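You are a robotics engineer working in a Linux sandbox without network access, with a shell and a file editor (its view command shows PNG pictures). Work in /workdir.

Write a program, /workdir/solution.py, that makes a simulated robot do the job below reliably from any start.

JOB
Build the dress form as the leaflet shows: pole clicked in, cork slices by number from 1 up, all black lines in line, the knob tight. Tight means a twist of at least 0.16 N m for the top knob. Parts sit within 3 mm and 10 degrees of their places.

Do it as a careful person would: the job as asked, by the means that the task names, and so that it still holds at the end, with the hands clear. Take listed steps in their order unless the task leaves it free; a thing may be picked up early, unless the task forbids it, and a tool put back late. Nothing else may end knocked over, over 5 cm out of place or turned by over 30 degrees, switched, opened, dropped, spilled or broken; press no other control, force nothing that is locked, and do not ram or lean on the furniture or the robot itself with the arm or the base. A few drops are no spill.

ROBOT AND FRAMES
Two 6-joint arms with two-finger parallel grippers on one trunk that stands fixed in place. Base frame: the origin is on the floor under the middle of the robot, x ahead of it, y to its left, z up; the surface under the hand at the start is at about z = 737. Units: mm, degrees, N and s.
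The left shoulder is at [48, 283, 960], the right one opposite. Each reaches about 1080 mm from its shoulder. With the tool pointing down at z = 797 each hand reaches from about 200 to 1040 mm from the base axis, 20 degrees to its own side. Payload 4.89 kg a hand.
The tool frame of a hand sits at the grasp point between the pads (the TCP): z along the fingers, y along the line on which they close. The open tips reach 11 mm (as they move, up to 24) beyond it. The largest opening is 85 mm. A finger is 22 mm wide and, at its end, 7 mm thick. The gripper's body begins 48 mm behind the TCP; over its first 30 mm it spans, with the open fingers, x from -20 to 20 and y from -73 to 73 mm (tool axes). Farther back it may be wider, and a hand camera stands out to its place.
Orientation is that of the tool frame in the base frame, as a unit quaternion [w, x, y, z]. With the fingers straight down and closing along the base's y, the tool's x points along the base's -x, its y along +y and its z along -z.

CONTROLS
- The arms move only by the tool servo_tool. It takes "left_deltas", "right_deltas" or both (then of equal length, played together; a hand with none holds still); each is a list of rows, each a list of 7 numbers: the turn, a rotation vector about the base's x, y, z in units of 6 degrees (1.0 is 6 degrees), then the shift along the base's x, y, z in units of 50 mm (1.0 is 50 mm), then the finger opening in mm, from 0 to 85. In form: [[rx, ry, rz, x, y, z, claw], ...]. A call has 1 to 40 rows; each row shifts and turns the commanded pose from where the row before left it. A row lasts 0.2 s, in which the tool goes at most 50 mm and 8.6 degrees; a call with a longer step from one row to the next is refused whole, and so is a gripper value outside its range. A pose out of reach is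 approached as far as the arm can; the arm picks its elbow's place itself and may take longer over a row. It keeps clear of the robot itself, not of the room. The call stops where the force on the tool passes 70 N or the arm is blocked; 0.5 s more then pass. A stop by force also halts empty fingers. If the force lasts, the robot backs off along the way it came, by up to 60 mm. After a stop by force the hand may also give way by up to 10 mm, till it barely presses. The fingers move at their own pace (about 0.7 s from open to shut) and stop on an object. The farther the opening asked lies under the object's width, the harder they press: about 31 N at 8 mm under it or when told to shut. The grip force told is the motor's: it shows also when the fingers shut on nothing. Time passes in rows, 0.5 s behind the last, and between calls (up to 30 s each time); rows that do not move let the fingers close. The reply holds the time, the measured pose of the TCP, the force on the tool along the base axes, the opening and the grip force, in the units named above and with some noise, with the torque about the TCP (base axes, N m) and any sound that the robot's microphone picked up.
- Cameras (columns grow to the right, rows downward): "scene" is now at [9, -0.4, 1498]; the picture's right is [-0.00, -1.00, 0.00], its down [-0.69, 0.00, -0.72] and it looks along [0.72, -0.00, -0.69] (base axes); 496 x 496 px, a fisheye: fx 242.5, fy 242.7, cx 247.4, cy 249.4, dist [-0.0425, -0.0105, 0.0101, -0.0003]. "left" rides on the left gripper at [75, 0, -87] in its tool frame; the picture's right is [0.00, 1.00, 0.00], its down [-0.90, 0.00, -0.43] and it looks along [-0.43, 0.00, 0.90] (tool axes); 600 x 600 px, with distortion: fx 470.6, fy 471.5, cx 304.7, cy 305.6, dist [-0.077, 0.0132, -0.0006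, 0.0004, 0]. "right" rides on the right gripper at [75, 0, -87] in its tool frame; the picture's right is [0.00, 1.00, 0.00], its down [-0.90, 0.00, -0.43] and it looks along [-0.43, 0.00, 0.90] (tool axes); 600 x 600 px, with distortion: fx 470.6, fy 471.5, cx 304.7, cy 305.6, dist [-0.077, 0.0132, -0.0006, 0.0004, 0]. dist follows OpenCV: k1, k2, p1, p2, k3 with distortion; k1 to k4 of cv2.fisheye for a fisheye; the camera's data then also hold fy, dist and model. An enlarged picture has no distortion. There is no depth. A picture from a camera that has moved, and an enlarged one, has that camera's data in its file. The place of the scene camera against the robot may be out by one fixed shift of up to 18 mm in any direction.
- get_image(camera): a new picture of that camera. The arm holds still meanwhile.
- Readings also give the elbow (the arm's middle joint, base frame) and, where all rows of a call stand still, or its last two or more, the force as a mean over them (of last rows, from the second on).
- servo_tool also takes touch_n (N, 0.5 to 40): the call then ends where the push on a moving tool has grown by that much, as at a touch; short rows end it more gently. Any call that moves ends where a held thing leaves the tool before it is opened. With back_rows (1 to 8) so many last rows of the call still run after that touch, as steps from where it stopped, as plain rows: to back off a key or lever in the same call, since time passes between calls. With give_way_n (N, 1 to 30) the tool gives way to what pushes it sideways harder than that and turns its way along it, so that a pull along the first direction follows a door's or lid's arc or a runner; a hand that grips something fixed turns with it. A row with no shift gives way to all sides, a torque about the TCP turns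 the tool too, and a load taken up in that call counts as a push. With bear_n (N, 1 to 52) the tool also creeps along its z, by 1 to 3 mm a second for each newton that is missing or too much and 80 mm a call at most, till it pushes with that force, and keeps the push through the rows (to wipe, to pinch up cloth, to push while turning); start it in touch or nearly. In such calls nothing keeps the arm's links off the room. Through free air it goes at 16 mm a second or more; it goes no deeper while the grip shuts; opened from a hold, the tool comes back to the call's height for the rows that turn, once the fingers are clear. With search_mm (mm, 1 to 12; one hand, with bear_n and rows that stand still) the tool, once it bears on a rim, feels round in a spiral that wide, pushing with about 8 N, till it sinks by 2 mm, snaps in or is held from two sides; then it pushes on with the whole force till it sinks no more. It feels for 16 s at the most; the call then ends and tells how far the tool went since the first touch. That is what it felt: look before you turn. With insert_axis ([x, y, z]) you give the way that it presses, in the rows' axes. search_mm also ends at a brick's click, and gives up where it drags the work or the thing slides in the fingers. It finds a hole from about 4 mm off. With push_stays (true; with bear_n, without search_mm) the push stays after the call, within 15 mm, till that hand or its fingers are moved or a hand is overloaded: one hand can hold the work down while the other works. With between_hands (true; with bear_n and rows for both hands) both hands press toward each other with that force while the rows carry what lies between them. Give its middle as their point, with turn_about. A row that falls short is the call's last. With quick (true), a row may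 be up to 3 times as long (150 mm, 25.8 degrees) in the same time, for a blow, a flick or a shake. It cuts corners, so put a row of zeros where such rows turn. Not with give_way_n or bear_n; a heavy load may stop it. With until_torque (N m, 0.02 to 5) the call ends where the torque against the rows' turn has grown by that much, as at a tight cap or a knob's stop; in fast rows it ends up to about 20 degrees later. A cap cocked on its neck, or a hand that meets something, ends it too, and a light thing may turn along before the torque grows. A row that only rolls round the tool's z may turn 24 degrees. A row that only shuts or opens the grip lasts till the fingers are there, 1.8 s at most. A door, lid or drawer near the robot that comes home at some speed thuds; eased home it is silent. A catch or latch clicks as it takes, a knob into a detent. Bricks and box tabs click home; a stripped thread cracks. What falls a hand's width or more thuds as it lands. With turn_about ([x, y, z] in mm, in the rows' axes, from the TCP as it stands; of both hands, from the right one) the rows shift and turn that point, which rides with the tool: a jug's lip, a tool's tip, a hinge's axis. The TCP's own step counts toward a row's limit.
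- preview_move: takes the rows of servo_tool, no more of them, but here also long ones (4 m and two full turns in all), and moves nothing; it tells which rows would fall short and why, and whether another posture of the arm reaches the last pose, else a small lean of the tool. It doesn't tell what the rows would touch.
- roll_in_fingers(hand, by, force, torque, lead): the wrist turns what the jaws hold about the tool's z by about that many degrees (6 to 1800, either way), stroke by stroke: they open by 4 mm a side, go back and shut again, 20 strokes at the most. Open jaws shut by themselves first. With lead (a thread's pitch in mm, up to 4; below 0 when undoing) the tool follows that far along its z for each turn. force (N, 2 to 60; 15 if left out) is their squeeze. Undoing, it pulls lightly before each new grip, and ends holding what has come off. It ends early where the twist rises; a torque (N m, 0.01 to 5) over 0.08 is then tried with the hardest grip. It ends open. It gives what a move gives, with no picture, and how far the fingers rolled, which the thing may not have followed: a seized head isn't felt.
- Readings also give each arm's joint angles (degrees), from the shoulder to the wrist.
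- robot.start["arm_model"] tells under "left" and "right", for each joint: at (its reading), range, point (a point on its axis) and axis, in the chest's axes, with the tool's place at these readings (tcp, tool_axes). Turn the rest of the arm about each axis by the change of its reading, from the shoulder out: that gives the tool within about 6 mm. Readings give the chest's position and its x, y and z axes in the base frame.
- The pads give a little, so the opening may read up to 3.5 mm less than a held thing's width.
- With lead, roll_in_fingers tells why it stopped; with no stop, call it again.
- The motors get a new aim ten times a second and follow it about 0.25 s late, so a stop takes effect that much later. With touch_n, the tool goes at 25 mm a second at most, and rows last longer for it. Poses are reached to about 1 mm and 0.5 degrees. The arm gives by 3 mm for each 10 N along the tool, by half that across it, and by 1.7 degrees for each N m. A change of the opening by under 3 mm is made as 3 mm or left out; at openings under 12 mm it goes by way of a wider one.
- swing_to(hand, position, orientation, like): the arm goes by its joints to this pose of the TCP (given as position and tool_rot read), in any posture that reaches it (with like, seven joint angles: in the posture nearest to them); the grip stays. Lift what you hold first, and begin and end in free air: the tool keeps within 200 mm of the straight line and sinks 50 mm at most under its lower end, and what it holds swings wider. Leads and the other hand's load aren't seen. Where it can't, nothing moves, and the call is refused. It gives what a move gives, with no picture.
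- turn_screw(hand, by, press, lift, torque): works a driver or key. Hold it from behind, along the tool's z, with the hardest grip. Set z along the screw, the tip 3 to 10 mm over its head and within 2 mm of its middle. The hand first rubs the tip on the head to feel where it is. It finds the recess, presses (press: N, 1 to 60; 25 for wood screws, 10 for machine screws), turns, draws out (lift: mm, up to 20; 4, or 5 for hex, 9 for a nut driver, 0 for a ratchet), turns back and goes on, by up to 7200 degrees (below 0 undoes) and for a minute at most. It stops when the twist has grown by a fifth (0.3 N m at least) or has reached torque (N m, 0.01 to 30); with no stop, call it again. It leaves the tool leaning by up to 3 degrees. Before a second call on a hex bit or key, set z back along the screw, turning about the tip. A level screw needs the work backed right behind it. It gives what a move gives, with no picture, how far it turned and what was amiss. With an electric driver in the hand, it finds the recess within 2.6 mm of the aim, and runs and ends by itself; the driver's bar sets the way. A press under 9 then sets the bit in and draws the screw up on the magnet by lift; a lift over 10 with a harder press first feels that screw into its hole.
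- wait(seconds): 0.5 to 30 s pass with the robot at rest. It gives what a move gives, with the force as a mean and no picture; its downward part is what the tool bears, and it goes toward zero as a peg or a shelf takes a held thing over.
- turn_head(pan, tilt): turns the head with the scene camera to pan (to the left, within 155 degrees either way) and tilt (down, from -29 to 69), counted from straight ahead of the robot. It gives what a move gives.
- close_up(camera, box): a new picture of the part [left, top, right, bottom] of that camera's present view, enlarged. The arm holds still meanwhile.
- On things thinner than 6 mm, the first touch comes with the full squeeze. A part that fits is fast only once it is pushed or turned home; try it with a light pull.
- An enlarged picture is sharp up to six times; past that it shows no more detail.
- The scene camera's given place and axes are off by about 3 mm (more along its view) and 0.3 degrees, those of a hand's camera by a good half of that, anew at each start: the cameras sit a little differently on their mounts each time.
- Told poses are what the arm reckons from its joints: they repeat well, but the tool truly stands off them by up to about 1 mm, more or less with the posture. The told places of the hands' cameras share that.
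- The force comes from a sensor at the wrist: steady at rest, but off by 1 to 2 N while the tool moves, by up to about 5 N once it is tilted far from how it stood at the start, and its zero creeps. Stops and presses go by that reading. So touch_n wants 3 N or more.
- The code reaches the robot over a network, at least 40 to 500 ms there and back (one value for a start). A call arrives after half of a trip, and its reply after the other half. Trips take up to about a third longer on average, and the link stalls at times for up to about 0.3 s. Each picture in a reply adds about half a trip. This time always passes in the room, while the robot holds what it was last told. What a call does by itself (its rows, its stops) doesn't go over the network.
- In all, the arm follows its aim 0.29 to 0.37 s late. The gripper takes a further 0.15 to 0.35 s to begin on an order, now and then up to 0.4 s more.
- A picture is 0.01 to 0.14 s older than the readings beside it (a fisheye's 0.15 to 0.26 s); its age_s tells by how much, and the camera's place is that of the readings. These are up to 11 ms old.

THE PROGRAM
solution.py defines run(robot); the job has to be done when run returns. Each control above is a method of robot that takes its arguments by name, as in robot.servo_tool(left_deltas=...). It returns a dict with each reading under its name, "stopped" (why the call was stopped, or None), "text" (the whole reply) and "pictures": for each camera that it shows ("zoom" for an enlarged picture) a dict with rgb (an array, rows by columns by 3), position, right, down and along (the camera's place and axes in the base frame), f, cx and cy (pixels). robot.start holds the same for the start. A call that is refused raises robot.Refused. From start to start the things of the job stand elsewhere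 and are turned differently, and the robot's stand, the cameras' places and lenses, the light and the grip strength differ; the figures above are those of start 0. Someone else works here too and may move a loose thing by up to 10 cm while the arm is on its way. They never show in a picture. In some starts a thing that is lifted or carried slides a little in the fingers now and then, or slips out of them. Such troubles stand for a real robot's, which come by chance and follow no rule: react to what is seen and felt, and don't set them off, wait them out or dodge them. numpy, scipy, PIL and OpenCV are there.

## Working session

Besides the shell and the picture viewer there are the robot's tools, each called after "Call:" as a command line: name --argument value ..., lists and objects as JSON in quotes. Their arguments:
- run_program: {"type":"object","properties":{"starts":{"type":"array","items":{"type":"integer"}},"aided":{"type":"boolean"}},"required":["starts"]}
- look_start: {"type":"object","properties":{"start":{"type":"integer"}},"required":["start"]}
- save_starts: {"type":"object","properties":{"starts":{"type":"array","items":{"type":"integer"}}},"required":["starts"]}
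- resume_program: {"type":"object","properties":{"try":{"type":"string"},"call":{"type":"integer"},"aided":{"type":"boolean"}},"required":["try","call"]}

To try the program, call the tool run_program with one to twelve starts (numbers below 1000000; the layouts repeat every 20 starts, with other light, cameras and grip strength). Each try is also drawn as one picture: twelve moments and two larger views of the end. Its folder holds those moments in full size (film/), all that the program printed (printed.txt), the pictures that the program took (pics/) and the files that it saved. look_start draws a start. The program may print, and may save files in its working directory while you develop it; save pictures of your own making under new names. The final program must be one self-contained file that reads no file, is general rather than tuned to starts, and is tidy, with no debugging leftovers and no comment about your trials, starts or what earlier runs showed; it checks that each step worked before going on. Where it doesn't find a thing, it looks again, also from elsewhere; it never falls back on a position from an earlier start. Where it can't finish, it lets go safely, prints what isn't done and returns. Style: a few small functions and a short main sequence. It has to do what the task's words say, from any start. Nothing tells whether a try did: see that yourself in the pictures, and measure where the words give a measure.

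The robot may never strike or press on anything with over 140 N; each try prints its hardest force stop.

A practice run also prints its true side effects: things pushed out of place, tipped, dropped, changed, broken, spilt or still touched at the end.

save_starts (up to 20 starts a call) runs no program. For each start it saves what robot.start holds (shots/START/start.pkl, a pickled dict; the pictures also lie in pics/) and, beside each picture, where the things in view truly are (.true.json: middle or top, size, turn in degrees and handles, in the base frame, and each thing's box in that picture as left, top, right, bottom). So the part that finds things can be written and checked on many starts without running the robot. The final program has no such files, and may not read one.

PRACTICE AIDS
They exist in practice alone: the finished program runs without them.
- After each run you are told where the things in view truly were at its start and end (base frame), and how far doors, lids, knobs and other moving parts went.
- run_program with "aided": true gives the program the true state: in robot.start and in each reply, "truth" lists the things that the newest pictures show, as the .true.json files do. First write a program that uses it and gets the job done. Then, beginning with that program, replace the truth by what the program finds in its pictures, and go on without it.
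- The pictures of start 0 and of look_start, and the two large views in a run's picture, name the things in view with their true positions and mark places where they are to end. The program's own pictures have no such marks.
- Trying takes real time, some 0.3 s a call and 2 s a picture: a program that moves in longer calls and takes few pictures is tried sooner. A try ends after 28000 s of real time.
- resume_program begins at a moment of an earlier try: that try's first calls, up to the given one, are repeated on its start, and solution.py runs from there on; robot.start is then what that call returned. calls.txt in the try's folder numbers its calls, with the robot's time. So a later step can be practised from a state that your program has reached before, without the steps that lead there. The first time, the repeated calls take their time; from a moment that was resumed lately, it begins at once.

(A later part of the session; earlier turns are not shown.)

```bash
cd /workdir && wc -l dev/p*.py dev/full.py && cat dev/p4.py
```

```text
   381 dev/p1.py
   290 dev/p1_region.py
   181 dev/p2.py
   399 dev/p3.py
   492 dev/p4.py
  1453 dev/full.py
  3196 total


# ---------------------------------------------------------------- taking and setting down

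SLANT = 54  # at this tilt the hand passes down beside the pole, and its camera sees the slot
EASY_REACH = 880  # parts are not put farther ahead than this
Grip = namedtuple("Grip", "hand pose width opening")


def grip_on(bench, hand, name, pose, bearing, tilt, lift, slack):
    """A grip across a part, with the pads' nearest corners lift away from its lower face."""
    across = frame(yaw=bearing)[:3, 1]
    near, far = np.percentile(body(name) @ across, (0, 100))
    corner = 11 * (abs(np.sin(np.radians(tilt))) + np.cos(np.radians(tilt)))
    pads = pose @ tool(across * (near + far) / 2 + UP * (lift + corner), bearing, tilt)
    if abs(tilt) > 90:
        pads = backed(pads, 7)  # off the axis, so that the part can be laid on its side
    if tilt_of(pose) > 45:
        lowest = pads[2, 3] - 11 * abs(pads[2, [0, 2]]).sum() - 25 * abs(pads[2, 1])
        pads = moved(pads, UP * max(0, bench.ground(pads[:3, 3]) + 2.5 - lowest))
    return Grip(hand, backed(pads, tip_reach(far - near) - 11), far - near, far - near + slack)


def can_grip(bench, name, grip, margin=3):
    """Whether the hand can come to the grip from above, shut and lift."""
    coming = [backed(grip.pose, way) for way in (0, 10, 20, 35, 70)]
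    lifting = [moved(grip.pose, UP * way) for way in (0, 45)]
    return (tilt_of(grip.pose) > 105
            and bench.clear(grip.hand, lifting, gripper_balls(grip.width), margin, name)
            and bench.clear(grip.hand, coming, gripper_balls(grip.opening), margin, name))


def seat_for(bench, hand, name, held, width, margin=3):
    """The part's pose on the form, turned so that the hand can bring it there; else None."""
    turns = (0,) if name in SLICES else range(0, 360, 45) if name == "knob" else (0, 180)
    seats = [bench.seat(name) @ frame(yaw=turn) for turn in turns]
    travel = {"pole": 45, "knob": 20}.get(name, PIN_TOP + 16 - SEATS[name])
    for seat in sorted(seats, key=lambda seat: (seat @ np.linalg.inv(held))[0, 0]):
        end = seat @ np.linalg.inv(held)
        way = [moved(end, UP * rise) for rise in np.linspace(8, travel, 5)]
        way.append(backed(end, 24 if name == "knob" else 70))
        if hand.side * end[1, 2] < 0.4 and bench.clear(hand, way, gripper_balls(width), margin, name):
            return seat
    return None


def grip_to_mount(bench, name, pose, margin=3):
    """A grip in which the part can go straight onto the form; None if there is none."""
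    if tilt_of(pose) < 28:
        bearings, tilt, lifts, slacks = {
            "pole": ((90, 270), -45, (72,), (30,)),
            "knob": (np.array([180, 135, 225, 90, 270]) - yaw_of(pose), 0, (4,), (18, 9)),
            "collar": ((0, 180), SLANT, (9, 16), (18, 9))}.get(name, ((0, 180), SLANT, (4,), (18, 9)))
    elif name == "pole":
        bearings, tilt, lifts, slacks = range(0, 360, 90), -35, (112, 97, 122, 82), (18, 9)
    else:
        return None
    for hand, slack, lift, bearing in product(bench.nearest_hands(pose[:3, 3]), slacks, lifts, bearings):
        grip = grip_on(bench, hand, name, pose, bearing, tilt, lift, slack)
        held = np.linalg.inv(grip.pose) @ pose
        if (can_grip(bench, name, grip, margin)
                and seat_for(bench, hand, name, held, grip.width) is not None):
            return grip
    return None


def grip_to_shift(bench, name, pose):
    """A grip in which the part can be moved, if possible one that rights it; else None."""
    poses, bearings, tilts, lifts = [pose], (0, 180), (0, 25, -25, SLANT), (4, 8)
    if name in SLICES:
        if tilt_of(pose) > 90:
            pose, tilts = overturned(name, pose), (SLANT, 0, 25, -25)
        poses = [pose @ frame((aside, 0, 0)) for aside in (0, 14, -14, 26, -26)]
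    elif name == "pole":
        bearings, tilts, lifts = range(0, 360, 90), (90, -90, 60, -60), (120, 90, 150, 60, 180, 30)
    elif tilt_of(pose) > 120:
        tilts, lifts = (135, -135, 180), (12,)
    elif tilt_of(pose) > 45:
        tilts = (45, -45, 55, -55, 35, -35, 90, -90)
    else:
        bearings = range(0, 360, 20)
    hands = bench.nearest_hands(pose[:3, 3])
    for slack, lift, spot, tilt, hand in product((18, 9), lifts, poses, tilts, hands):
        grips = [grip_on(bench, hand, name, spot, bearing, tilt, lift, slack) for bearing in bearings]
        for grip in sorted(grips, key=lambda grip: grip.pose[0, 0]):
            if can_grip(bench, name, grip):
                return grip
    return None


def grip_from_any_side(bench, name, pose):
    """A grip on a small fallen part that only serves to carry it elsewhere; else None."""
    if name not in ("neck", "knob") or tilt_of(pose) < 45:
        return None
    grip = grip_to_shift(bench, name, frame(middle_of(name, pose) - 13 * UP))
    return grip and grip._replace(width=np.ptp(placed(pose, body(name)) @ grip.pose[:3, 1]))


def second_look(hand, name, pose):
    if name == "pole":
        return pose if tilt_of(pose) > 45 else second_look(hand, "block", pose)
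    return hand.sight(name, pose, 25, freedom(name), sure_score(name, pose) - 0.06)


def take(bench, name, grip):
    """Looks again from close by, grips and lifts. Gives False if the part lies otherwise now."""
    hand = grip.hand
    hand.claw = min(grip.opening, 85)
    bench.go(hand, backed(grip.pose, 70))
    before = bench.parts.pop(name)
    seen = second_look(hand, name, before)
    bench.parts[name] = pose = bench.settled(name, seen)
    grip = grip._replace(pose=pose @ np.linalg.inv(before) @ grip.pose)
    if len(line(hand.pose, backed(grip.pose, 70), gap=2)) > 6 or not can_grip(bench, name, grip, 0.5):
        return False
    hand.glide(backed(grip.pose, 45))
    short = hand.feel(grip.pose, 7)
    if short < 4:
        hand.open_to(0)
    del bench.parts[name]
    if short >= 4 or not -7 < hand.read("grip_width") - grip.width < 3:
        hand.open_to(grip.opening)
        hand.glide(backed(hand.pose, 70))
        raise Trouble(f"the fingers missed {label(name)}")
    hand.load, hand.held = name, np.linalg.inv(hand.pose) @ seen
    hand.glide(moved(hand.pose, 45 * UP))
    return True


def free_spots(bench, radius, near):
    """Level places with room round them, the nearest first."""
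    boards, table = bench.areas["boards"], grown(bench.areas["table"], -60)
    level = grown(boards, -min(radius + 12, 40)) | grown(table & ~boards, -radius - 12)
    spots = CHART[::12, ::12][(level & (CHART[..., 0] < EASY_REACH))[::12, ::12]]
    spots = np.c_[spots, bench.ground(spots)]
    gaps, _ = bench.obstacles().query(spots + 8 * UP)
    return sorted(spots[gaps > radius + 14], key=lambda spot: np.linalg.norm(spot - near))


def has_room(bench, name, pose):
    points = placed(pose, skin(name))
    return np.ptp(bench.ground(points[::5])) == 0 and bench.obstacles().query(points)[0].min() > 12


def handy(bench, name, pose):
    """Whether a part that is let go in this pose is a step nearer to the form."""
    if name == "pole" or tilt_of(pose) < 45:
        return grip_to_mount(bench, name, pose, 3 if name == "pole" else 6) is not None
    if tilt_of(pose) < 80:
        return True
    grip = grip_to_shift(bench, name, pose)
    if name == "knob" and tilt_of(pose) > 100:
        return grip is not None
    return grip and tilt_of(grip.pose) < 150 and np.allclose(bench.settled(name, pose), pose)


def place_for_load(bench, hand, near):
    """A pose on a free spot: as near to upright as the grip allows, but flat for the pole.

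    A slice that lay face down is stood on its end, leaning so that it tips face up."""
    name, width = hand.load, float(hand.read("grip_width"))
    if name == "pole":
        turns = product([90], range(0, 360, 90))
    elif name in SLICES:
        turns = product((0, 70, -70, 180), [0])
    else:
        turns = product((0, 90, -90, tilt_of(hand.pose @ hand.held)), [0])

    def awkward(turn):
        pose = hand.holding_at(resting(name, 0, 0, *turn))
        return tilt_of(pose) < 115, abs(pose[2, 1]) > 0.12

    pitch, spin = min(turns, key=awkward)
    radius, spare = int(body(name)[:, 0].max()), 30 * (abs(pitch) == 70 or name == "pole")
    for choosy, room in (True, radius + spare), (False, radius + spare), (False, radius):
        for spot, yaw in product(free_spots(bench, room, near), (-90, -130, -50, 90, 130, 50, 180, 0)):
            pose = resting(name, spot, yaw, pitch, spin)
            release = hand.holding_at(moved(pose, UP * (11 if name == "pole" else 3)))
            if (has_room(bench, name, pose)
                    and can_grip(bench, name, Grip(hand, release, width, width + 14), 6)
                    and (not choosy or handy(bench, name, pose))):
                return pose
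    raise Trouble(f"no room to set {label(name)} down")


def set_down(bench, hand, away=0):
    pose = place_for_load(bench, hand, hand.pose[:3, 3] + away)
    bench.go(hand, hand.holding_at(moved(pose, 40 * UP)))
    if hand.feel(hand.holding_at(moved(pose, -4 * UP)), 4) > 14:
        hand.glide(moved(hand.pose, 40 * UP))
        bench.survey()
        raise Trouble("something lay in the way")
    hand.play([moved(hand.pose, 0.5 * UP)])
    hand.let_go()


def push(bench, name, hand, start, end, newtons):
    """Comes down behind a part with shut fingers and slides it along."""
    hand.claw = 0
    bench.go(hand, backed(start, 70))
    del bench.parts[name]
    if hand.feel(start, 5) < 3:
        hand.feel(end, newtons)
    hand.glide(backed(moved(hand.pose, 10 * unit((start - end)[:3, 3])), 70))


def stance_to_push(bench, name, tip, bearing):
    """A hand, and its first and last pose for a push from this place of its tips; else None."""
    turns = product((0, 20, -20), (0, 20, -10, 10, 40), (90, 270, 0))
    for (lean, tilt, turn), rise, hand in product(turns, (0, 8), bench.nearest_hands(tip)):
        start = tool(tip + UP * (rise + abs(tilt) / 6 + abs(lean) / 8), bearing + turn, tilt)
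        start = backed(start @ frame(roll=lean), tip_reach(0))
        end = moved(start, 60 * frame(yaw=bearing)[:3, 0])
        corners = [backed(start, 70), start, end, backed(end, 70)]
        if all(bench.clear(hand, line(*leg), gripper_balls(0), 3, name) for leg in pairwise(corners)):
            return hand, start, end
    return None


def nudge(bench, name):
    """Pushes a part with shut fingers to where it has the most room."""
    points = placed(bench.parts[name], skin(name))
    middle, foot = points.mean(0), bench.parts["foot"][:3, 3]
    behind_form = middle[0] > foot[0] + 70 and abs(middle - foot)[1] < 300
    wanted = (middle - foot) * (0, 1, 0) if behind_form else (*HANDY_SPOT, middle[2]) - middle

    def gain(way):
        ahead = points + np.linspace(10, 50, 3)[:, None, None] * way
        room = bench.obstacles(name).query(ahead)[0].min(1).clip(0, 25).sum()
        uphill = np.any(bench.ground(ahead.mean(1)) > points[:, 2].min() + 6)
        at_edge = np.ptp(bench.ground(middle + 45 * way + ring(0, 35))) > 0
        return room + (50 if behind_form else 15) * way @ unit(wanted) - 100 * uphill - 30 * at_edge

    open_table = grown(bench.areas["table"], -30) & ~bench.cluttered()
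    for bearing in sorted(range(0, 360, 10), key=lambda bearing: -gain(frame(yaw=bearing)[:3, 0])):
        way = frame(yaw=bearing)[:3, 0]
        goal = middle + 60 * way
        if goal[0] < max(middle[0] + 3, EASY_REACH) and open_table[cells(goal)]:
            tip = middle + way * (((points - middle) @ way).min() - 22)
            tip[2] = max(bench.ground(tip), bench.ground(middle)) + 5
            if stance := stance_to_push(bench, name, tip, bearing):
                return push(bench, name, *stance, 6)
    del bench.parts[name]
    raise Trouble(f"no hand can get at {label(name)}")


def shift(bench, name):
    """Sets a part down handier than it lies. If it is hemmed in, makes room round it."""
    points = placed(bench.parts[name], skin(name))
    for other in dict.fromkeys([name, *bench.loose()]):
        pose = bench.parts[other]
        close = cKDTree(points).query(placed(pose, skin(other)))[0].min() < 22
        grip = close and (grip_to_shift(bench, other, pose) or grip_from_any_side(bench, other, pose))
        if grip:
            away = 70 * unit((pose - bench.parts[name])[:3, 3])
            if take(bench, other, grip):
                set_down(bench, grip.hand, away)
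            return
    nudge(bench, name)


def fetch(bench, name):
    """Gives the hand that holds the part ready for the form."""
    for hand in bench.hands:
        if hand.load:
            set_down(bench, hand)
    for _ in range(8):
        grip = grip_to_mount(bench, name, bench.find(name))
        if grip is None:
            shift(bench, name)
            continue
        if name not in ("pole", "knob"):
            held = np.linalg.inv(grip.pose) @ bench.parts[name]
            seat = seat_for(bench, grip.hand, name, held, grip.width)
            pin_for(bench, grip.hand, seat @ np.linalg.inv(held))
        if take(bench, name, grip):
            return grip.hand
    raise Trouble(f"{label(name)} could not be gripped")


# ---------------------------------------------------------------- building the form

KNOB_TORQUE = 0.25  # N m, safely over the 0.16 that counts as tight


def draw_foot_nearer(bench):
    """Slides the foot 35 mm towards the robot if no hand could reach the knob otherwise."""
    held = frame((0, 0, 31), roll=180)
    if all(seat_for(bench, hand, "knob", held, 27, 4) is None for hand in bench.hands):
        place = bench.parts["foot"][:3, 3]
        hand = bench.nearest_hands(place)[0]
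        start = tool(place + (38, 0, 27 + tip_reach(0)), 90 * hand.side)
        push(bench, "foot", hand, start, moved(start, (-48, 0, 0)), 35)


def pin_for(bench, hand, pose):
    """Where the pin is as this hand sees it when turned like the pose; measured on first need."""
    guess = moved(bench.seat("pole"), UP * (height("pole") - height("pin")))
    half = 180 * (abs(wrapped(yaw_of(pose) - yaw_of(guess))) > 90)
    if (hand, half) not in bench.pins:
        if hand.load:
            return guess[:2, 3]
        hand.claw = 85
        bench.go(hand, tool(guess[:3, 3] + 175 * UP, yaw_of(guess) + half, SLANT) @ frame(-CAMERA))
        bench.pins[hand, half] = hand.sight("pin", guess, 8, ON_LEVEL, 0.35)[:2, 3]
    return bench.pins[hand, half]


def seat_of_load(bench, hand):
    for margin in (3, -2):
        seat = seat_for(bench, hand, hand.load, hand.held, hand.read("grip_width"), margin)
        if seat is not None:
            return seat
    raise Trouble("it has slid too far in the fingers")


def push_to_click(hand):
    """Pushes down ever harder until it hears the click, then eases off."""
    start, pushed, sunk = hand.pose, 0, 0
    while not hand.heard_click and sunk < 14 and hand.read("ft_force")[2] < 52 and pushed < 40:
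        hand.play([moved(hand.pose, -2 * UP)])
        pushed, sunk = pushed + 2, (start - hand.pose)[2, 3]
    hand.play([moved(hand.pose, UP * (pushed - sunk))])


def feed_pole(bench, hand):
    """Lowers the pole into the slot of the foot."""
    foot = moved(seat_of_load(bench, hand), -UP * SEATS["pole"])
    bench.go(hand, hand.holding_at(moved(foot, UP * (height("foot") + 16))))
    for _ in range(5):
        noted = bench.parts.pop("foot")
        foot = hand.sight("foot", foot, 12, UPRIGHT, 0.3)
        bench.parts["foot"] = frame(foot[:3, 3], yaw_of(noted))
        mouth = moved(foot, UP * height("foot"))
        end = hand.sight("pole end", hand.pose @ hand.held, 12, (1, 1, 0, 0, 0, 0), 0.4)
        hand.held = np.linalg.inv(hand.pose) @ end
        hand.glide(hand.holding_at(moved(mouth, 10 * UP)))
        if hand.lower(foot[2, 3] + SEATS["pole"] + 2) < 10:
            return
        end = hand.pose @ hand.held
        hand.held = np.linalg.inv(hand.pose) @ moved(end, UP * (mouth - end)[2, 3])
        hand.glide(moved(hand.pose, 12 * UP))
    raise Trouble("it does not go into its slot")


def press_home(bench, hand):
    """Presses with shut fingers on the pin of the pole, which stands loose in the foot."""
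    pin = bench.pin_of(bench.parts["pole"])
    if pin is None:
        return
    for bearing in 180, 135, 225, 90, 270:
        pose = tool(pin + UP * tip_reach(0), bearing)
        if bench.clear(hand, [pose, backed(pose, 25)], gripper_balls(0), 3, "pole"):
            hand.claw = 0
            bench.go(hand, backed(pose, 25))
            hand.feel(backed(pose, -5), 4)
            push_to_click(hand)
            return hand.glide(backed(pose, 30))


def seat_pole(bench, hand):
    """Clicks the pole into the foot; presses on it from above if the grip is too weak for that."""
    presser = bench.nearest_hands(bench.parts["foot"][:3, 3])[0]
    hand.heard_click = presser.heard_click = False
    feed_pole(bench, hand)
    push_to_click(hand)
    bench.parts["pole"] = bench.seat("pole")
    hand.let_go()
    for _ in range(4):
        if hand.heard_click or presser.heard_click:
            return bench.note_built("pole")
        press_home(bench, presser)
    raise Trouble("it does not click in")


def thread(bench, hand):
    """Carries the load down the pole onto the stack."""
    top = bench.table + PIN_TOP
    for across in (0, 0, 2, -2):
        seat = seat_of_load(bench, hand)
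        seat[:2, 3] = pin_for(bench, hand, hand.holding_at(seat))
        above = moved(seat, UP * (top + 16 - seat[2, 3]) + across * seat[:3, 1])
        bench.go(hand, hand.holding_at(above))
        hand.check_load()
        seat_of_load(bench, hand)
        hand.glide(hand.holding_at(moved(above, -6 * UP)))
        hand.glide(hand.holding_at(moved(above, -10 * UP)))
        if seat[2, 3] + hand.lower(seat[2, 3]) < top - 26:
            return hand.let_go()
        hand.glide(moved(hand.pose, UP * (above - hand.pose @ hand.held)[2, 3]))
    hand.glide(moved(hand.pose, 20 * UP))
    raise Trouble("it does not go onto the pole")


def roll(bench, hand, by, calls, **options):
    """Turns the knob until the twist rises. Gives by how much."""
    rolled, lead = 0, 1 if by > 0 else -1
    for _ in range(calls):
        hand.reading = bench.robot.roll_in_fingers(hand=hand.name, by=by, lead=lead, **options)
        rolled += abs(hand.reading["fingers rolled"])
        if hand.reading["stopped"]:
            break
    return rolled


def screw_on(bench, hand):
    """Sets the knob on the pin and turns it tight; takes it off again if it binds too soon."""
    seat = seat_of_load(bench, hand)
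    above = hand.holding_at(moved(seat, 20 * UP))
    aside = above[:3, 1] * np.sign(above[:3, 1] @ (hand.shoulder - above[:3, 3]))
    bench.go(hand, moved(above, 40 * aside))
    hand.check_load(ON_LEVEL)
    neck = hand.sight("neck", bench.parts["neck"], 8, UPRIGHT, 0.4)
    seat[:3, 3] = neck[:3, 3] + UP * (SEATS["knob"] - SEATS["neck"])
    hand.glide(hand.holding_at(moved(seat, 20 * UP)))
    hand.glide(hand.holding_at(moved(seat, 16 * UP)))
    if hand.lower(seat[2, 3] + 6) > 3:
        hand.play([hand.pose] * 3, bear_n=6, search_mm=4)
    if (hand.pose @ hand.held - seat)[2, 3] < 9:
        rolled = roll(bench, hand, 1800, 5, torque=KNOB_TORQUE)
        if "torque asked" in str(hand.reading["stopped"]) and rolled > 4 * 360:
            bench.note_built("knob")
            return hand.let_go(28)
        roll(bench, hand, -1800, 4)
        hand.play([hand.pose])
    if hand.feel(above, 4) > 5:
        hand.let_go(28)
    raise Trouble("it does not screw on")


def check_seated(bench, name):
    """Looks whether the part sits in its place on the form, and notes it if so."""
    seat = bench.seat(name)
    spot = placed(seat, UP * (height(name) + 12))
    poses = [backed(tool(spot, yaw_of(seat) + turn, SLANT), 75) for turn in range(0, 360, 90)]
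    choices = product(bench.hands, poses)
    for hand, pose in sorted(choices, key=lambda pair: len(line(pair[0].pose, pair[1]))):
        if not hand.load and bench.clear(hand, [pose], gripper_balls(85), 8):
            hand.claw = 85
            bench.go(hand, pose)
            with suppress(Trouble):
                if np.linalg.norm((hand.sight(name, seat, 5, UPRIGHT, 0.5) - seat)[:3, 3]) < 6:
                    bench.note_built(name)
            return


@contextmanager
def attempt(name):
    try:
        yield
    except Trouble as trouble:
        print(f"Trouble with {label(name)}: {trouble}.")


def mount(bench, name):
    """Puts one part on the form, trying again after each mishap."""
    put = {"pole": seat_pole, "knob": screw_on}.get(name, thread)
    for _ in range(8):
        bench.find("foot")
        if name in bench.missing():
            bench.find(name)
        with attempt(name):
            put(bench, fetch(bench, name))
        if put is thread and name in bench.missing():
            with attempt(name):
                check_seated(bench, name)
        if name in bench.built:
            return
        bench.pins.clear()
    raise Trouble(f"{label(name)} could not be mounted")


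def withdraw(bench):
    for hand in sorted(bench.hands, key=lambda hand: not hand.load):
        for _ in range(2):
            with suppress(Trouble, bench.robot.Refused):
                if hand.load:
                    set_down(bench, hand)
                bench.park(hand)


def run(robot):
    bench = Bench(robot)
    try:
        bench.take_stock()
        draw_foot_nearer(bench)
        for name in SEATS:
            mount(bench, name)
    except (Trouble, robot.Refused) as trouble:
        missing = ", ".join(label(name) for name in SEATS if name not in bench.built)
        print(f"Stopped because {trouble}. Not on the form: {missing}.")
    withdraw(bench)
```

```bash
cd /workdir && cat dev/p3.py
```

```text
# ---------------------------------------------------------------- the bench and what lies on it

CELL = 2
CHART = np.dstack(np.mgrid[250:1350:CELL, -950:950:CELL])  # x and y of the cells of a top view
HANDY_SPOT = np.array([620, 0])  # both hands reach it easily
BOARD = 10  # thickness of the felt boards
PIN_TOP = 286  # above the table, like the heights of the seats, which are in the leaflet's order
SEATS = {"pole": 18, "collar": 40, **{n: 76 + 15.9 * (n - 1) for n in SLICES}, "neck": 251, "knob": 275}
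THINGS = "foot", *SLICES, "block", "knob", "collar", "neck", "pole"  # the pole comes in the block


def sure_score(name, pose):
    """The score of a fit from which a part counts as found; higher if only its outline shows."""
    if name in SLICES:
        return 0.77
    if name == "knob":
        return 0.65 if tilt_of(pose) < 45 else 0.6 if tilt_of(pose) < 150 else 0.42
    if tilt_of(pose) > 45:
        return 0.7
    return {"foot": 0.6, "block": 0.5, "collar": 0.65, "neck": 0.56}[name]


def freedom(name):
    return ANY_WAY if name in SLICES else UPRIGHT


def cells(points):
    index = ((np.asarray(points)[..., :2] - CHART[0, 0]) / CELL).round().astype(int)
    return tuple(np.moveaxis(index.clip(0, np.subtract(CHART.shape[:2], 1)), -1, 0))


def grown(mask, mm):
    """A mask widened by so much, or narrowed for less than 0."""
    change = cv2.dilate if mm > 0 else cv2.erode
    return change(np.uint8(mask), np.ones((2 * abs(mm) // CELL + 1,) * 2, np.uint8)) > 0


def painted(hulls):
    mask = np.zeros(CHART.shape[:2], np.uint8)
    for corners in hulls:
        cv2.fillConvexPoly(mask, cv2.convexHull(np.int32(corners)), 1)
    return mask > 0


def large_patches(mask):
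    """The outlines of the patches of over a square decimetre, the largest first."""
    outlines = outlines_of(grown(grown(mask, -4), 4))
    large = [outline for outline in outlines if cv2.contourArea(outline) > (100 / CELL) ** 2]
    return sorted(large, key=cv2.contourArea, reverse=True)


def colour_areas(rgb):
    """Sorts a top view by colour, measured against the green mat."""
    light = np.log(rgb + 4)
    light -= np.median(light[light[..., 1] - light[..., 0] > 0.25], 0)
    bright = light[..., 1]
    red, blue = light[..., 0] - bright, light[..., 2] - bright
    table = painted([np.vstack(large_patches(red < 0.25))])
    grey, warm = table & (red > 0.3) & (red < 0.55), table & (red > 0.55)
    felt = large_patches(grey & (blue > 0.1) & (bright < 0.42))[:2]
    cork = warm & (blue < -0.12) & (bright > -0.4)
    return {"table": table, "mat": red < 0.25, "cork": cork, "dark": warm & ~cork & (bright < 0.2),
            "white": grey & (bright > 0.45),
            "boards": grown(painted([cv2.boxPoints(cv2.minAreaRect(c)) for c in felt]), 8)}


def room_points(areas, table, eye):
    """Points on the things that stand round the work, and on the wall along the table's right."""
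    other = areas["table"] & ~areas["mat"] & ~grown(areas["boards"], 6)
    count, labels = cv2.connectedComponents(np.uint8(grown(grown(other, -72), 90) & other))
    points = []
    for thing in (labels == i for i in range(1, count)):
        if areas["cork"][thing].mean() > 0.4:
            heights = thing * 72.0  # folded cloth
        else:
            heights = thing * np.minimum(3.2 * CELL * thing.cumsum(0), 280)  # the leaflet leans back
        xy, heights = CHART[::4, ::4][thing[::4, ::4]], heights[::4, ::4][thing[::4, ::4]]
        xy = eye[:2] + (xy - eye[:2]) * (eye[2] - table) / (eye[2] - table - BOARD)
        points += [np.c_[xy, table + heights * share] for share in (0.5, 0.95, 1)]
    rows = np.flatnonzero(areas["table"].any(1))[120:-120]
    edge = np.polyfit(CHART[rows, 0, 0], CHART[0, areas["table"][rows].argmax(1), 1], 1)
    x, z = np.mgrid[0:1300:25, table:1600:25].reshape(2, -1)
    return np.vstack([*points, np.c_[x, np.polyval(edge, x), z]])


@cache
def skin(name):
    """Points all over a part's surface."""
    rings = shape(name)[0]
    rings = [rings[0] * UP, *rings, rings[-1] * UP]
    points = np.vstack([np.linspace(a, b, int(abs(a - b).max() / 4) + 2).reshape(-1, 3)
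                        for a, b in pairwise(rings)])
    return points[np.unique((points / 4).round(), axis=0, return_index=True)[1]]


class Bench:
    """Keeps track of the parts, and moves the hands among them."""

    def __init__(self, robot):
        self.robot, self.hands = robot, [Hand(robot, "left"), Hand(robot, "right")]
        self.table = 737.0  # roughly, until it is measured
        self.scene_error, self.eye = np.zeros(3), None
        self.parts, self.built, self.pins = {}, [], {}
        self.areas = {"boards": np.zeros(CHART.shape[:2], bool)}
        self.room, self.tree, self.tree_of = np.zeros((0, 3)), None, None
        self.dice = np.random.default_rng(0)

    def ground(self, points):
        return self.table + BOARD * self.areas["boards"][cells(points)]

    def loose(self):
        return [name for name in self.parts if name not in ("foot", "block", "pole", *self.built)]

    def missing(self):
        known = [*self.parts, *(hand.load for hand in self.hands)]
        return [name for name in THINGS if name not in known]

    def seat(self, name):
        foot = self.parts["foot"]
        return frame((*foot[:2, 3], self.table + SEATS[name]), yaw_of(foot))

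    def note_built(self, name):
        self.built.append(name)
        self.parts[name] = self.seat(name)

    def nearest_hands(self, place):
        return sorted(self.hands, key=lambda hand: -hand.side * place[1])

    def obstacles(self, without=None):
        others = {name: pose for name, pose in self.parts.items() if name != without}
        state = [id(self.room)] + [(name, pose.tobytes()) for name, pose in others.items()]
        if state != self.tree_of:
            skins = [placed(pose, skin(name)) for name, pose in others.items()]
            self.tree, self.tree_of = cKDTree(np.vstack([self.room, *skins])), state
        return self.tree

    def clear(self, hand, poses, balls, margin, without=None):
        """Whether the hand reaches all poses, and keeps that margin from everything."""
        poses, margin = np.asarray(poses), np.reshape(margin, (-1, 1))
        arm, spare = hand.arm_balls(poses)
        if np.any(spare[:, None] < np.minimum(margin, 4)):
            return False
        centres = np.hstack([arm[..., :3], balls[:, :3] @ poses[:, :3, :3].mT + poses[:, None, :3, 3]])
        radii = np.r_[arm[0, :, 3], balls[:, 3]]
        if np.any(centres[..., 2] - radii - self.ground(centres) < margin / 2):
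            return False
        other_hand = hand.home[:3, 3] * (1, -1, 1) + 130 * UP
        if np.any(np.linalg.norm(centres - other_hand, axis=2) < radii + 150):
            return False
        gaps, _ = self.obstacles(without).query(centres, distance_upper_bound=90)
        return bool(np.all(gaps - radii >= margin))

    def waypoints(self, hand, ends):
        """Poses that may lie on a way between two others: above and before them, and at random."""
        top = ends[:, 2, 3].max()
        levels = top, top + 60, self.table + 150, self.table + 350
        for end, level, pull in product(ends, levels, (0, 100, 220)):
            homeward = unit((hand.home - end)[:3, 3] * (1, 1, 0))
            yield moved(end, pull * homeward + UP * (level - end[2, 3]))
        for end, _ in product(ends, range(40)):
            nearby = moved(end, self.dice.normal(30 * UP, 50))
            yield turned(nearby, UP * self.dice.normal(0, 30), end[:3, 3])
            x, y, z, bearing = self.dice.uniform((420, -100, 100, 0), (800, 450, 380, 360))
            yield tool((x, y * hand.side, self.table + z), bearing, np.degrees(np.arcsin(end[2, 0])))

    def route(self, hand, goal, balls, margin):
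        """The poses along the shortest free way to the goal; None if there is none."""
        ends = np.array([hand.pose, goal])

        def free(poses):
            margins = np.interp(apart(poses, ends).min(1), (0, 90), (-5, margin))
            return self.clear(hand, poses, balls, margins)

        nodes = np.array([*ends, *(pose for pose in self.waypoints(hand, ends) if free(pose[None]))])
        lengths = apart(nodes, nodes) + 40
        passable = cache(lambda i, j: free(line(nodes[i], nodes[j])))
        while (onward := dijkstra(lengths, indices=1, return_predecessors=True)[1])[0] > 0:
            way = [0]
            while way[-1] != 1:
                way.append(onward[way[-1]])
            blocked = [leg for leg in pairwise(way) if not passable(*leg)]
            if not blocked:
                return list(nodes[way[1:]])
            for i, j in blocked:
                lengths[i, j] = lengths[j, i] = np.inf
        return None

    def go(self, hand, goal):
        """Takes the hand to a goal by a free way, with the other hand out of it."""
        for other in self.hands:
            if other is not hand and goal is not hand.home:
                self.park(other)
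        balls = np.vstack([gripper_balls(hand.read("grip_width")), gripper_balls(hand.claw)])
        if hand.load:
            points = placed(hand.held, skin(hand.load)[::7])
            balls = np.vstack([balls, np.c_[points, np.zeros(len(points))]])
        if not self.clear(hand, [hand.pose], balls, -4):
            hand.feel(backed(hand.pose, 50), 5)
        route = self.route(hand, goal, balls, 18) or self.route(hand, goal, balls, 7)
        if not route:
            raise Trouble(f"no free way for the {hand.name} hand")
        hand.glide(*route)

    def park(self, hand):
        if not np.allclose(hand.pose[:3, 3], hand.home[:3, 3], atol=10):
            self.go(hand, hand.home)

    def cluttered(self):
        """The cells on which things stand that do not belong to the kit."""
        mask = np.zeros(CHART.shape[:2], bool)
        mask[cells(self.room)] = True
        return grown(mask, 8)

    def hidden_by(self, names):
        """The cells that these parts cover in the scene camera's view."""
        rays = [placed(self.parts[name], body(name)) - self.eye for name in names]
        spots = [self.eye + r * (self.table + BOARD - self.eye[2]) / r[:, 2:] for r in rays]
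        return painted([np.transpose(cells(points)[::-1]) for points in spots])

    def survey(self):
        """Charts the bench with the scene camera, and forgets the parts that have gone."""
        for hand in self.hands:
            self.park(hand)
        size = len(self.robot.start["pictures"]["scene"]["rgb"])
        boxes = [[int(size * v) for v in (x, 0.37, x + 0.28, 0.65)] for x in (0.13, 0.36, 0.59)]
        views = [View(self.robot.close_up(camera="scene", box=box)["pictures"]["zoom"], self.scene_error)
                 for box in boxes]
        plane = np.dstack([CHART, np.full(CHART.shape[:2], self.table + BOARD)])
        self.eye = views[0].eye
        self.areas = colour_areas(np.max([sampled(v.rgb, v.pixels(plane), 0) for v in views], 0))
        if not self.built:
            self.room = room_points(self.areas, self.table, self.eye)
        for name in self.loose():
            if self.areas[material(name)][self.hidden_by([name])].mean() < 0.12:
                del self.parts[name]
        return views

    def leads(self, name):
        """Places to look for a part: unexplained patches of its colour."""
        done = self.cluttered()
        size = (max(int(np.ptp(body(name)[:, 1]) * 0.7 / CELL), 9),) * 2
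        for _ in range(16):
            patches = self.areas[material(name)] & ~grown(self.hidden_by(self.parts), 4) & ~done
            _, best, _, (j, i) = cv2.minMaxLoc(cv2.blur(cv2.blur(np.float32(patches), size), size))
            if best < 0.12:
                return
            done |= np.linalg.norm(CHART - CHART[i, j], axis=2) < 20
            yield CHART[i, j]

    def glance(self, place, radius, aside=(-25, 0)):
        """A picture of a place from above the height of the pole; None if no hand gets there."""
        for short, hand in product(range(0, 240, 40), self.nearest_hands(place)):
            spot = self.dice.normal(place[:2] + aside, 8) + short * unit(hand.home[:2, 3] - place[:2])
            pose = tool((*spot, self.table + 335))
            if self.clear(hand, [pose], gripper_balls(85), 10) and not hand.load:
                hand.claw = 85
                self.go(hand, pose)
                return hand.look(place, radius)
        return None

    def settled(self, name, pose):
        """Sets a part that stands level or lies flat exactly on the ground.

        A part with two like ends is taken to have toppled outwards, off its board."""
        if name in ("foot", "pole"):
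            return pose
        tilt, middle = tilt_of(pose), middle_of(name, pose)
        if name in ("collar", "neck") and tilt > 80 and "foot" in self.parts:
            if pose[:3, 2] @ (middle - self.parts["foot"][:3, 3]) < 0:
                pose = overturned(name, pose)
        if tilt < 4:
            level = frame(placed(pose, UP * height(name)) - UP * height(name), yaw_of(pose))
        elif 80 < tilt < 100 or name == "knob":
            level = pose
        elif tilt > 160 and np.ptp(self.ground(placed(pose, body(name)))) == 0:
            level = frame(pose[:3, 3], yaw_of(pose), 0, 180)
        else:
            return pose
        sunk = self.ground(middle) - placed(level, body(name))[:, 2].min()
        return moved(level, UP * sunk) if abs(sunk) < 8 else pose

    def pin_of(self, pole):
        """Where the pin's top is if the pole stands about in this pose; else None."""
        guess = moved(pole, UP * (height("pole") - height("pole top")))
        view = self.glance(placed(guess, 70 * UP), 48)
        score, top = view.fit("pole top", [guess], 14, ON_LEVEL) if view else (0, None)
        return placed(top, UP * height("pole top")) if score > 0.56 else None

    def recognise(self, view, names, place, reach, fallen):
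        """Notes the one of these parts that a picture shows near a place. Gives whether any."""
        fits = [(*view.fit(name, ways_to_rest(name, place, tilt), reach, freedom(name)), name)
                for name in names for tilt in (tilts_after_fall(name) if fallen else [0])]
        fits = [(score, pose, name) for score, pose, name in fits if not view.is_lookalike(name, pose)]
        if not fits:
            return False
        score, pose, name = max(fits, key=lambda fit: fit[0] - fallen * sure_score(fit[2], fit[1]))
        middle = middle_of(name, pose)
        gaps = [np.linalg.norm(middle - middle_of(*part)) for part in self.parts.items()]
        new = min(gaps, default=np.inf) > (30 if fallen and name in SLICES else 14)
        if new and score > sure_score(name, pose) and not grown(self.cluttered(), -10)[cells(middle)]:
            self.parts[name] = self.settled(name, pose)
        return name in self.parts

    def trace_pole(self, place):
        """Notes the pole if it lies near a place. Views from either side give its height and slope."""
        view = self.glance(place, 300)
        bar = view and view.lying_pole(place[2] + 10)
        if not bar:
            return
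        middle, across = bar[0].mean(0), unit(np.cross(UP, bar[0][1] - bar[0][0]))[:2]
        views = [self.glance(middle, 170, side * across - (65, 0)) for side in (70, -70)]
        bars = [view and view.lying_pole(middle[2]) for view in views]
        if not all(bars):
            return
        rays, plane = bars[0][0] - views[0].eye, np.cross(*(bars[1][0] - views[1].eye))
        ends = views[0].eye + rays * (plane @ (views[1].eye - views[0].eye) / (rays @ plane))[:, None]
        (x, y, z), flat = unit(ends[1] - ends[0]), bars[0][1] + bars[1][1] > 22
        if abs(bars[0][0] - bars[1][0]).max() < 30:
            heading, pitch = np.degrees([np.arctan2(y, x), np.arccos(z)])
            lower_end = ends[0] - UP * (4 if flat else 7)
            self.parts["pole"] = frame(lower_end, heading, pitch) @ frame(yaw=90 * flat)

    def inspect(self, name, place, reach):
        """Looks for a part near a place, and for the other missing parts of its colour."""
        kin = [n for n in self.missing() if material(n) == material(name) and n != "pole"]
        view = self.glance(place, reach + max(radius_of(name), 47) + 8)
        if view and not self.recognise(view, kin, place, reach, False):
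            self.recognise(view, kin, place, reach, True)

    def search(self, name, spots, reach):
        """Looks at one spot after another until the part is found."""
        if name == "pole" and "block" in self.parts and self.pin_of(self.parts["block"]) is not None:
            self.parts[name] = self.parts["block"]
        for spot in spots:
            if name in self.parts:
                return
            if name == "pole":
                self.trace_pole(np.r_[spot, self.ground(spot)])
            else:
                self.inspect(name, np.r_[spot, self.ground(spot)], reach)

    def find_missing(self):
        if self.missing():
            self.survey()
        for name in self.missing():
            self.search(name, self.leads(name), 30)

    def find(self, name):
        """The pose of a part. If it is hard to find, checks all parts anew, then the whole table."""
        self.find_missing()
        if name not in self.parts:
            for other in self.loose():
                del self.parts[other]
            self.find_missing()
            spots = CHART[30::60, ::60][grown(self.areas["table"], 30)[30::60, ::60]]
            self.search(name, sorted(spots, key=lambda spot: np.linalg.norm(spot - HANDY_SPOT)), 70)
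        if name not in self.parts:
            raise Trouble(f"{label(name)} is nowhere to be seen")
        return self.parts[name]

    def calibrate(self, hand):
        """Finds the offset of a hand's camera from two opposite views of a slice.

        Gives the height at which this camera sees the boards."""
        level = [name for name, pose in self.parts.items()
                 if name in SLICES and np.isclose(pose[2, 3], self.table + BOARD)]
        level.sort(key=lambda n: np.linalg.norm(self.parts[n][:2, 3] - (650, 200 * hand.side)))
        for name, bearing in product(level, (90, 130)):
            poses = [tool(placed(self.parts[name], 90 * UP), bearing + half) for half in (0, 180)]
            if not self.clear(hand, poses, gripper_balls(85), 15):
                continue
            with suppress(Trouble):
                tops = []
                for pose in poses:
                    self.go(hand, pose)
                    seen = hand.sight(name, self.parts[name], 15, UPRIGHT, 0.77)
                    tops.append(placed(seen, 16 * UP))
                hand.camera_error[:2] = ((tops[1] - tops[0]) @ poses[0][:3, :3])[:2] / 2
                return np.mean(tops, 0)[2] - 16
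        return self.table + BOARD

    def take_stock(self):
        """Finds every part and the table's height, and brings the cameras into agreement."""
        self.robot.turn_head(pan=0, tilt=45)
        self.survey()
        self.search("foot", self.leads("foot"), 30)
        foot = self.parts["foot"] if "foot" in self.parts else self.find("foot")
        self.table = foot[2, 3]
        _, seen = max((view.fit("foot", [foot], 30, UPRIGHT) for view in self.survey()), key=score_of)
        self.scene_error = (foot - seen)[:3, 3]
        self.find("block")
        levels = [self.calibrate(hand) for hand in self.hands]
        for hand, level in zip(self.hands, levels):
            hand.camera_error[2] = level - np.mean(levels)
        rise = np.mean(levels) - BOARD - self.table
        self.table += rise
        self.parts = {name: moved(pose, UP * rise) for name, pose in self.parts.items()}
```

```bash
cd /workdir && cat dev/p2.py; cat dev/gap.py; cat dev/mk.sh
```

```text
# ---------------------------------------------------------------- the arms

CAMERA = np.array([75.0, 0.0, -87.0])  # a hand's camera in its tool frame


class Trouble(Exception):
    """A step did not work."""


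def tool(place, bearing=180, tilt=0):
    """A tool pose: fingers down, camera towards the bearing; tilt swings the fingers that way."""
    return frame(place, bearing, -tilt, 180)


def backed(pose, distance):
    return pose @ frame((0, 0, -distance))


def tip_reach(opening):
    return np.sqrt(57.15 ** 2 - (opening / 2 - 5) ** 2) - 32.2


def gripper_balls(opening):
    """Balls (x, y, z, radius) that fill the gripper and its camera, in the tool frame."""
    w, tip = opening / 2, tip_reach(opening)
    half = [(x, w + 3.5, tip - back, 3.5) for x in (-8.5, 0, 8.5) for back in (3, 11, 19)]
    half += [(x, w + r, tip - back, r) for x in (-4, 4) for back, r in ((27, 8), (42, 12), (58, 15))]
    half += [(0, w / 2 + 33, -66, 20), (0, 15, -68, 21), (0, 40, -92, 24), (-36, 12, -100, 22),
             (80, 6, -100, 17)]
    middle = [(55, 0, -112, 16), (0, 0, -125, 44), (0, 0, -165, 48), (0, 0, -200, 50)]
    return np.vstack([half, np.multiply(half, (1, -1, 1, 1)), middle])


def apart(poses, others):
    """The mm plus degrees from each of some poses to each of some others."""
    cosine = (np.einsum("aij,bij->ab", poses[:, :3, :3], others[:, :3, :3]) - 1) / 2
    shift = np.linalg.norm(poses[:, None, :3, 3] - others[:, :3, 3], axis=2)
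    return shift + np.degrees(np.arccos(cosine.clip(-1, 1)))


def line(start, end, gap=11.5):
    """Closely spaced poses from start to end."""
    a, b = (np.r_[p[:3, 3], Rotation.from_matrix(p[:3, :3]).as_euler("ZYX", degrees=True)]
            for p in (start, end))
    change = np.r_[(b - a)[:3], wrapped((b - a)[3:])]
    count = int(max(np.linalg.norm(change[:3]) / gap, abs(change[3:]).sum() / 2.05)) + 1
    steps = a + np.linspace(0, 1, count + 1)[1:, None] * change
    poses = np.tile(np.eye(4), (count, 1, 1))
    poses[:, :3, :3] = Rotation.from_euler("ZYX", steps[:, 3:], degrees=True).as_matrix()
    poses[:, :3, 3] = steps[:, :3]
    return poses


def strides(poses):
    """Every fourth pose of a line, ending on its last."""
    return list(poses[(len(poses) - 1) % 4::4])


class Hand:
    def __init__(self, robot, name):
        self.robot, self.name, self.reading = robot, name, robot.start
        self.side = 1 if name == "left" else -1
        self.shoulder = np.array([60, 420 * self.side, 960])
        self.home = tool((400, 300 * self.side, 1300))
        self.camera_error = np.zeros(3)
        self.claw, self.heard_click = 85, False
        self.load = self.held = None  # the name of the part in the fingers, its pose in the tool

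    def read(self, key):
        return np.array(self.reading[f"{self.name}_{key}"])

    @property
    def pose(self):
        pose = frame(self.read("position"))
        pose[:3, :3] = Rotation.from_quat(self.read("tool_rot"), scalar_first=True).as_matrix()
        return pose

    def holding_at(self, pose):
        """The tool pose that brings the load to a pose."""
        return pose @ np.linalg.inv(self.held)

    def arm_balls(self, poses):
        """Balls that fill wrist and forearm at these poses, and the mm or degrees to their limits."""
        x, z = poses[:, :3, 0], poses[:, :3, 2]
        wrist = poses[:, :3, 3] - 242 * z - self.shoulder
        radius = np.maximum(np.hypot(wrist[:, 0], wrist[:, 1]), 135)
        heading = np.arctan2(wrist[:, 1], wrist[:, 0]) + self.side * np.arcsin(134 / radius)
        left = np.c_[-np.sin(heading), np.cos(heading), 0 * heading]
        outward = unit(np.cross(z, left))
        inner = wrist - 100 * outward
        outer = inner + 134 * self.side * left
        span = np.linalg.norm(outer, axis=1, keepdims=True).clip(200, 816)
        along = (425 ** 2 - 392 ** 2 + span ** 2) / (2 * span)
        elbow = unit(outer) * along + np.cross(unit(outer), left) * np.sqrt(425 ** 2 - along ** 2)
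        centres = np.stack([wrist, inner, *np.linspace(outer, elbow, 6)], 1) + self.shoulder
        cosines = (x * outward).sum(1), abs((z * left).sum(1))
        roll, swing = np.degrees(np.arccos(np.clip(cosines, -1, 1)))
        spare = np.min([810 - span[:, 0], span[:, 0] - 230, radius - 230, roll - 7, swing - 26], 0)
        return np.dstack([centres, np.full(centres.shape[:2], 70)]), spare

    def play(self, poses, **options):
        """Moves through the poses, one to a row. Gives the reason if it was stopped."""
        rows = [[*Rotation.from_matrix(b[:3, :3] @ a[:3, :3].T).as_rotvec(degrees=True) / 6,
                 *(b - a)[:3, 3] / 50, self.claw] for a, b in pairwise([self.pose, *poses])]
        for i in range(0, len(rows), 40):
            deltas = {f"{self.name}_deltas": np.array(rows[i:i + 40]).round(5).tolist()}
            self.reading = self.robot.servo_tool(**deltas, **options)
            stopped = self.reading["stopped"]
            self.heard_click |= any(sound in self.reading["text"] for sound in ("snap", "click"))
            if self.load and (self.read("grip_width") < 4 or "left the tool" in str(stopped)):
                self.load = None
                raise Trouble("it slipped out of the fingers")
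            if stopped:
                return stopped
        return None

    def glide(self, *goals):
        """Moves straight from goal to goal through free air."""
        legs = [line(a, b) for a, b in pairwise([self.pose, *goals])]
        stopped = self.play(sum(map(strides, legs), []) + [legs[-1][-1]])
        if stopped:
            raise Trouble(f"the {self.name} hand was stopped: {stopped}")

    def feel(self, goal, newtons):
        """Moves slowly towards the goal until it touches. Gives the distance that is left."""
        self.play(list(line(self.pose, goal, gap=6.5)), touch_n=newtons)
        return np.linalg.norm((goal - self.pose)[:3, 3])

    def force(self):
        self.play([self.pose] * 2)
        return self.read("mean force")

    def open_to(self, width):
        self.load, self.claw = None, min(float(width), 85)
        self.play([self.pose])

    def let_go(self, back=70):
        self.open_to(self.read("grip_width") + 14)
        self.glide(backed(self.pose, back))

    def lower(self, level):
        """Lowers the load to a level, yielding to sideways pushes. Gives the distance left."""
        rest, left = self.force(), np.inf
        for _ in range(10):
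            self.feel(moved(self.pose, UP * (level - 6 - (self.pose @ self.held)[2, 3])), 6)
            before, left = left, (self.pose @ self.held)[2, 3] - level
            if left < 3:
                break
            sideways = (self.force() - rest) * (1, 1, 0)
            if np.linalg.norm(sideways) > 1.5:
                self.play([moved(self.pose, 0.7 * unit(sideways) + 2 * UP)])
            elif before - left < 0.6:
                break
        return left

    def look(self, point, radius):
        """An enlarged picture of what lies within a radius of a point."""
        lens = self.robot.start["pictures"][self.name]
        x, y, z = placed(np.linalg.inv(self.pose), point) - CAMERA
        scale, size = lens["f"] / (0.903 * z - 0.43 * x), len(lens["rgb"])
        half = min(radius * scale, size / 2)
        middle = lens["cx"] + scale * y, lens["cy"] - scale * (0.903 * x + 0.43 * z)
        middle = np.clip(middle, half, size - half)
        box = [int(v) for v in (*(middle - half), *(middle + half))]
        picture = self.robot.close_up(camera=self.name, box=box)["pictures"]["zoom"]
        return View(picture, self.pose[:3, :3] @ self.camera_error)

    def sight(self, name, guess, reach, free, least):
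        """Looks for a part near a guess of its pose; the fit has to score at least so much."""
        view = self.look(middle_of(name, guess), radius_of(name) + reach + 8)
        score, pose = view.fit(name, [guess], reach, free)
        if score < least or view.is_lookalike(name, pose):
            raise Trouble(f"{label(name)} is not where it was expected")
        return pose

    def check_load(self, free=ANY_WAY):
        """Sees how the load really sits in the fingers."""
        seen = self.sight(self.load, self.pose @ self.held, 12, free, 0.4)
        self.held = np.linalg.inv(self.pose) @ seen
import sys; sys.path[:0]=["/workdir/dev"]
from fake import *
import warnings; warnings.simplefilter("ignore")
def one(seed):
    S.k=seed%20; S.rng=np.random.default_rng(seed); S.log=[]; S.rows=S.takes=0; S.p=0; S.slips=0; S.move=None
    b=Bench(Robot()); take_stock(b); name=os.environ.get("PART","knob"); draw_foot_nearer(b); b.find("foot")
    for n in list(SEATS)[:list(SEATS).index(name)]: b.note_built(n); S.W[n]=b.parts[n]
    os.environ["GAP"]="1"; land(name,0,0,40); del b.parts[name]; t=time.time(); y=S.W[name][1,3]-S.W["foot"][1,3]
    try: fetch(b,name); r="ok"
    except Trouble as e: r=str(e)
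    return f"{seed} dy {y:.0f} {time.time()-t:.0f}s {r} takes {S.takes} {S.log} "+(str(middle_of(name,S.W[name]).round()) if r!="ok" else "")
if __name__=="__main__":
    from multiprocessing import Pool
    for r in Pool(2).imap(one,eval(sys.argv[1])): print(r,flush=True)
#!/bin/bash
# mk.sh [extra python]  -> solution.py with debug wrappers
cd /workdir; cat dev/p1.py dev/p2.py dev/p3.py dev/p4.py > dev/full.py; cat dev/full.py dev/dbg.py > solution.py; echo "$1" >> solution.py; python3 -c "import solution"
```

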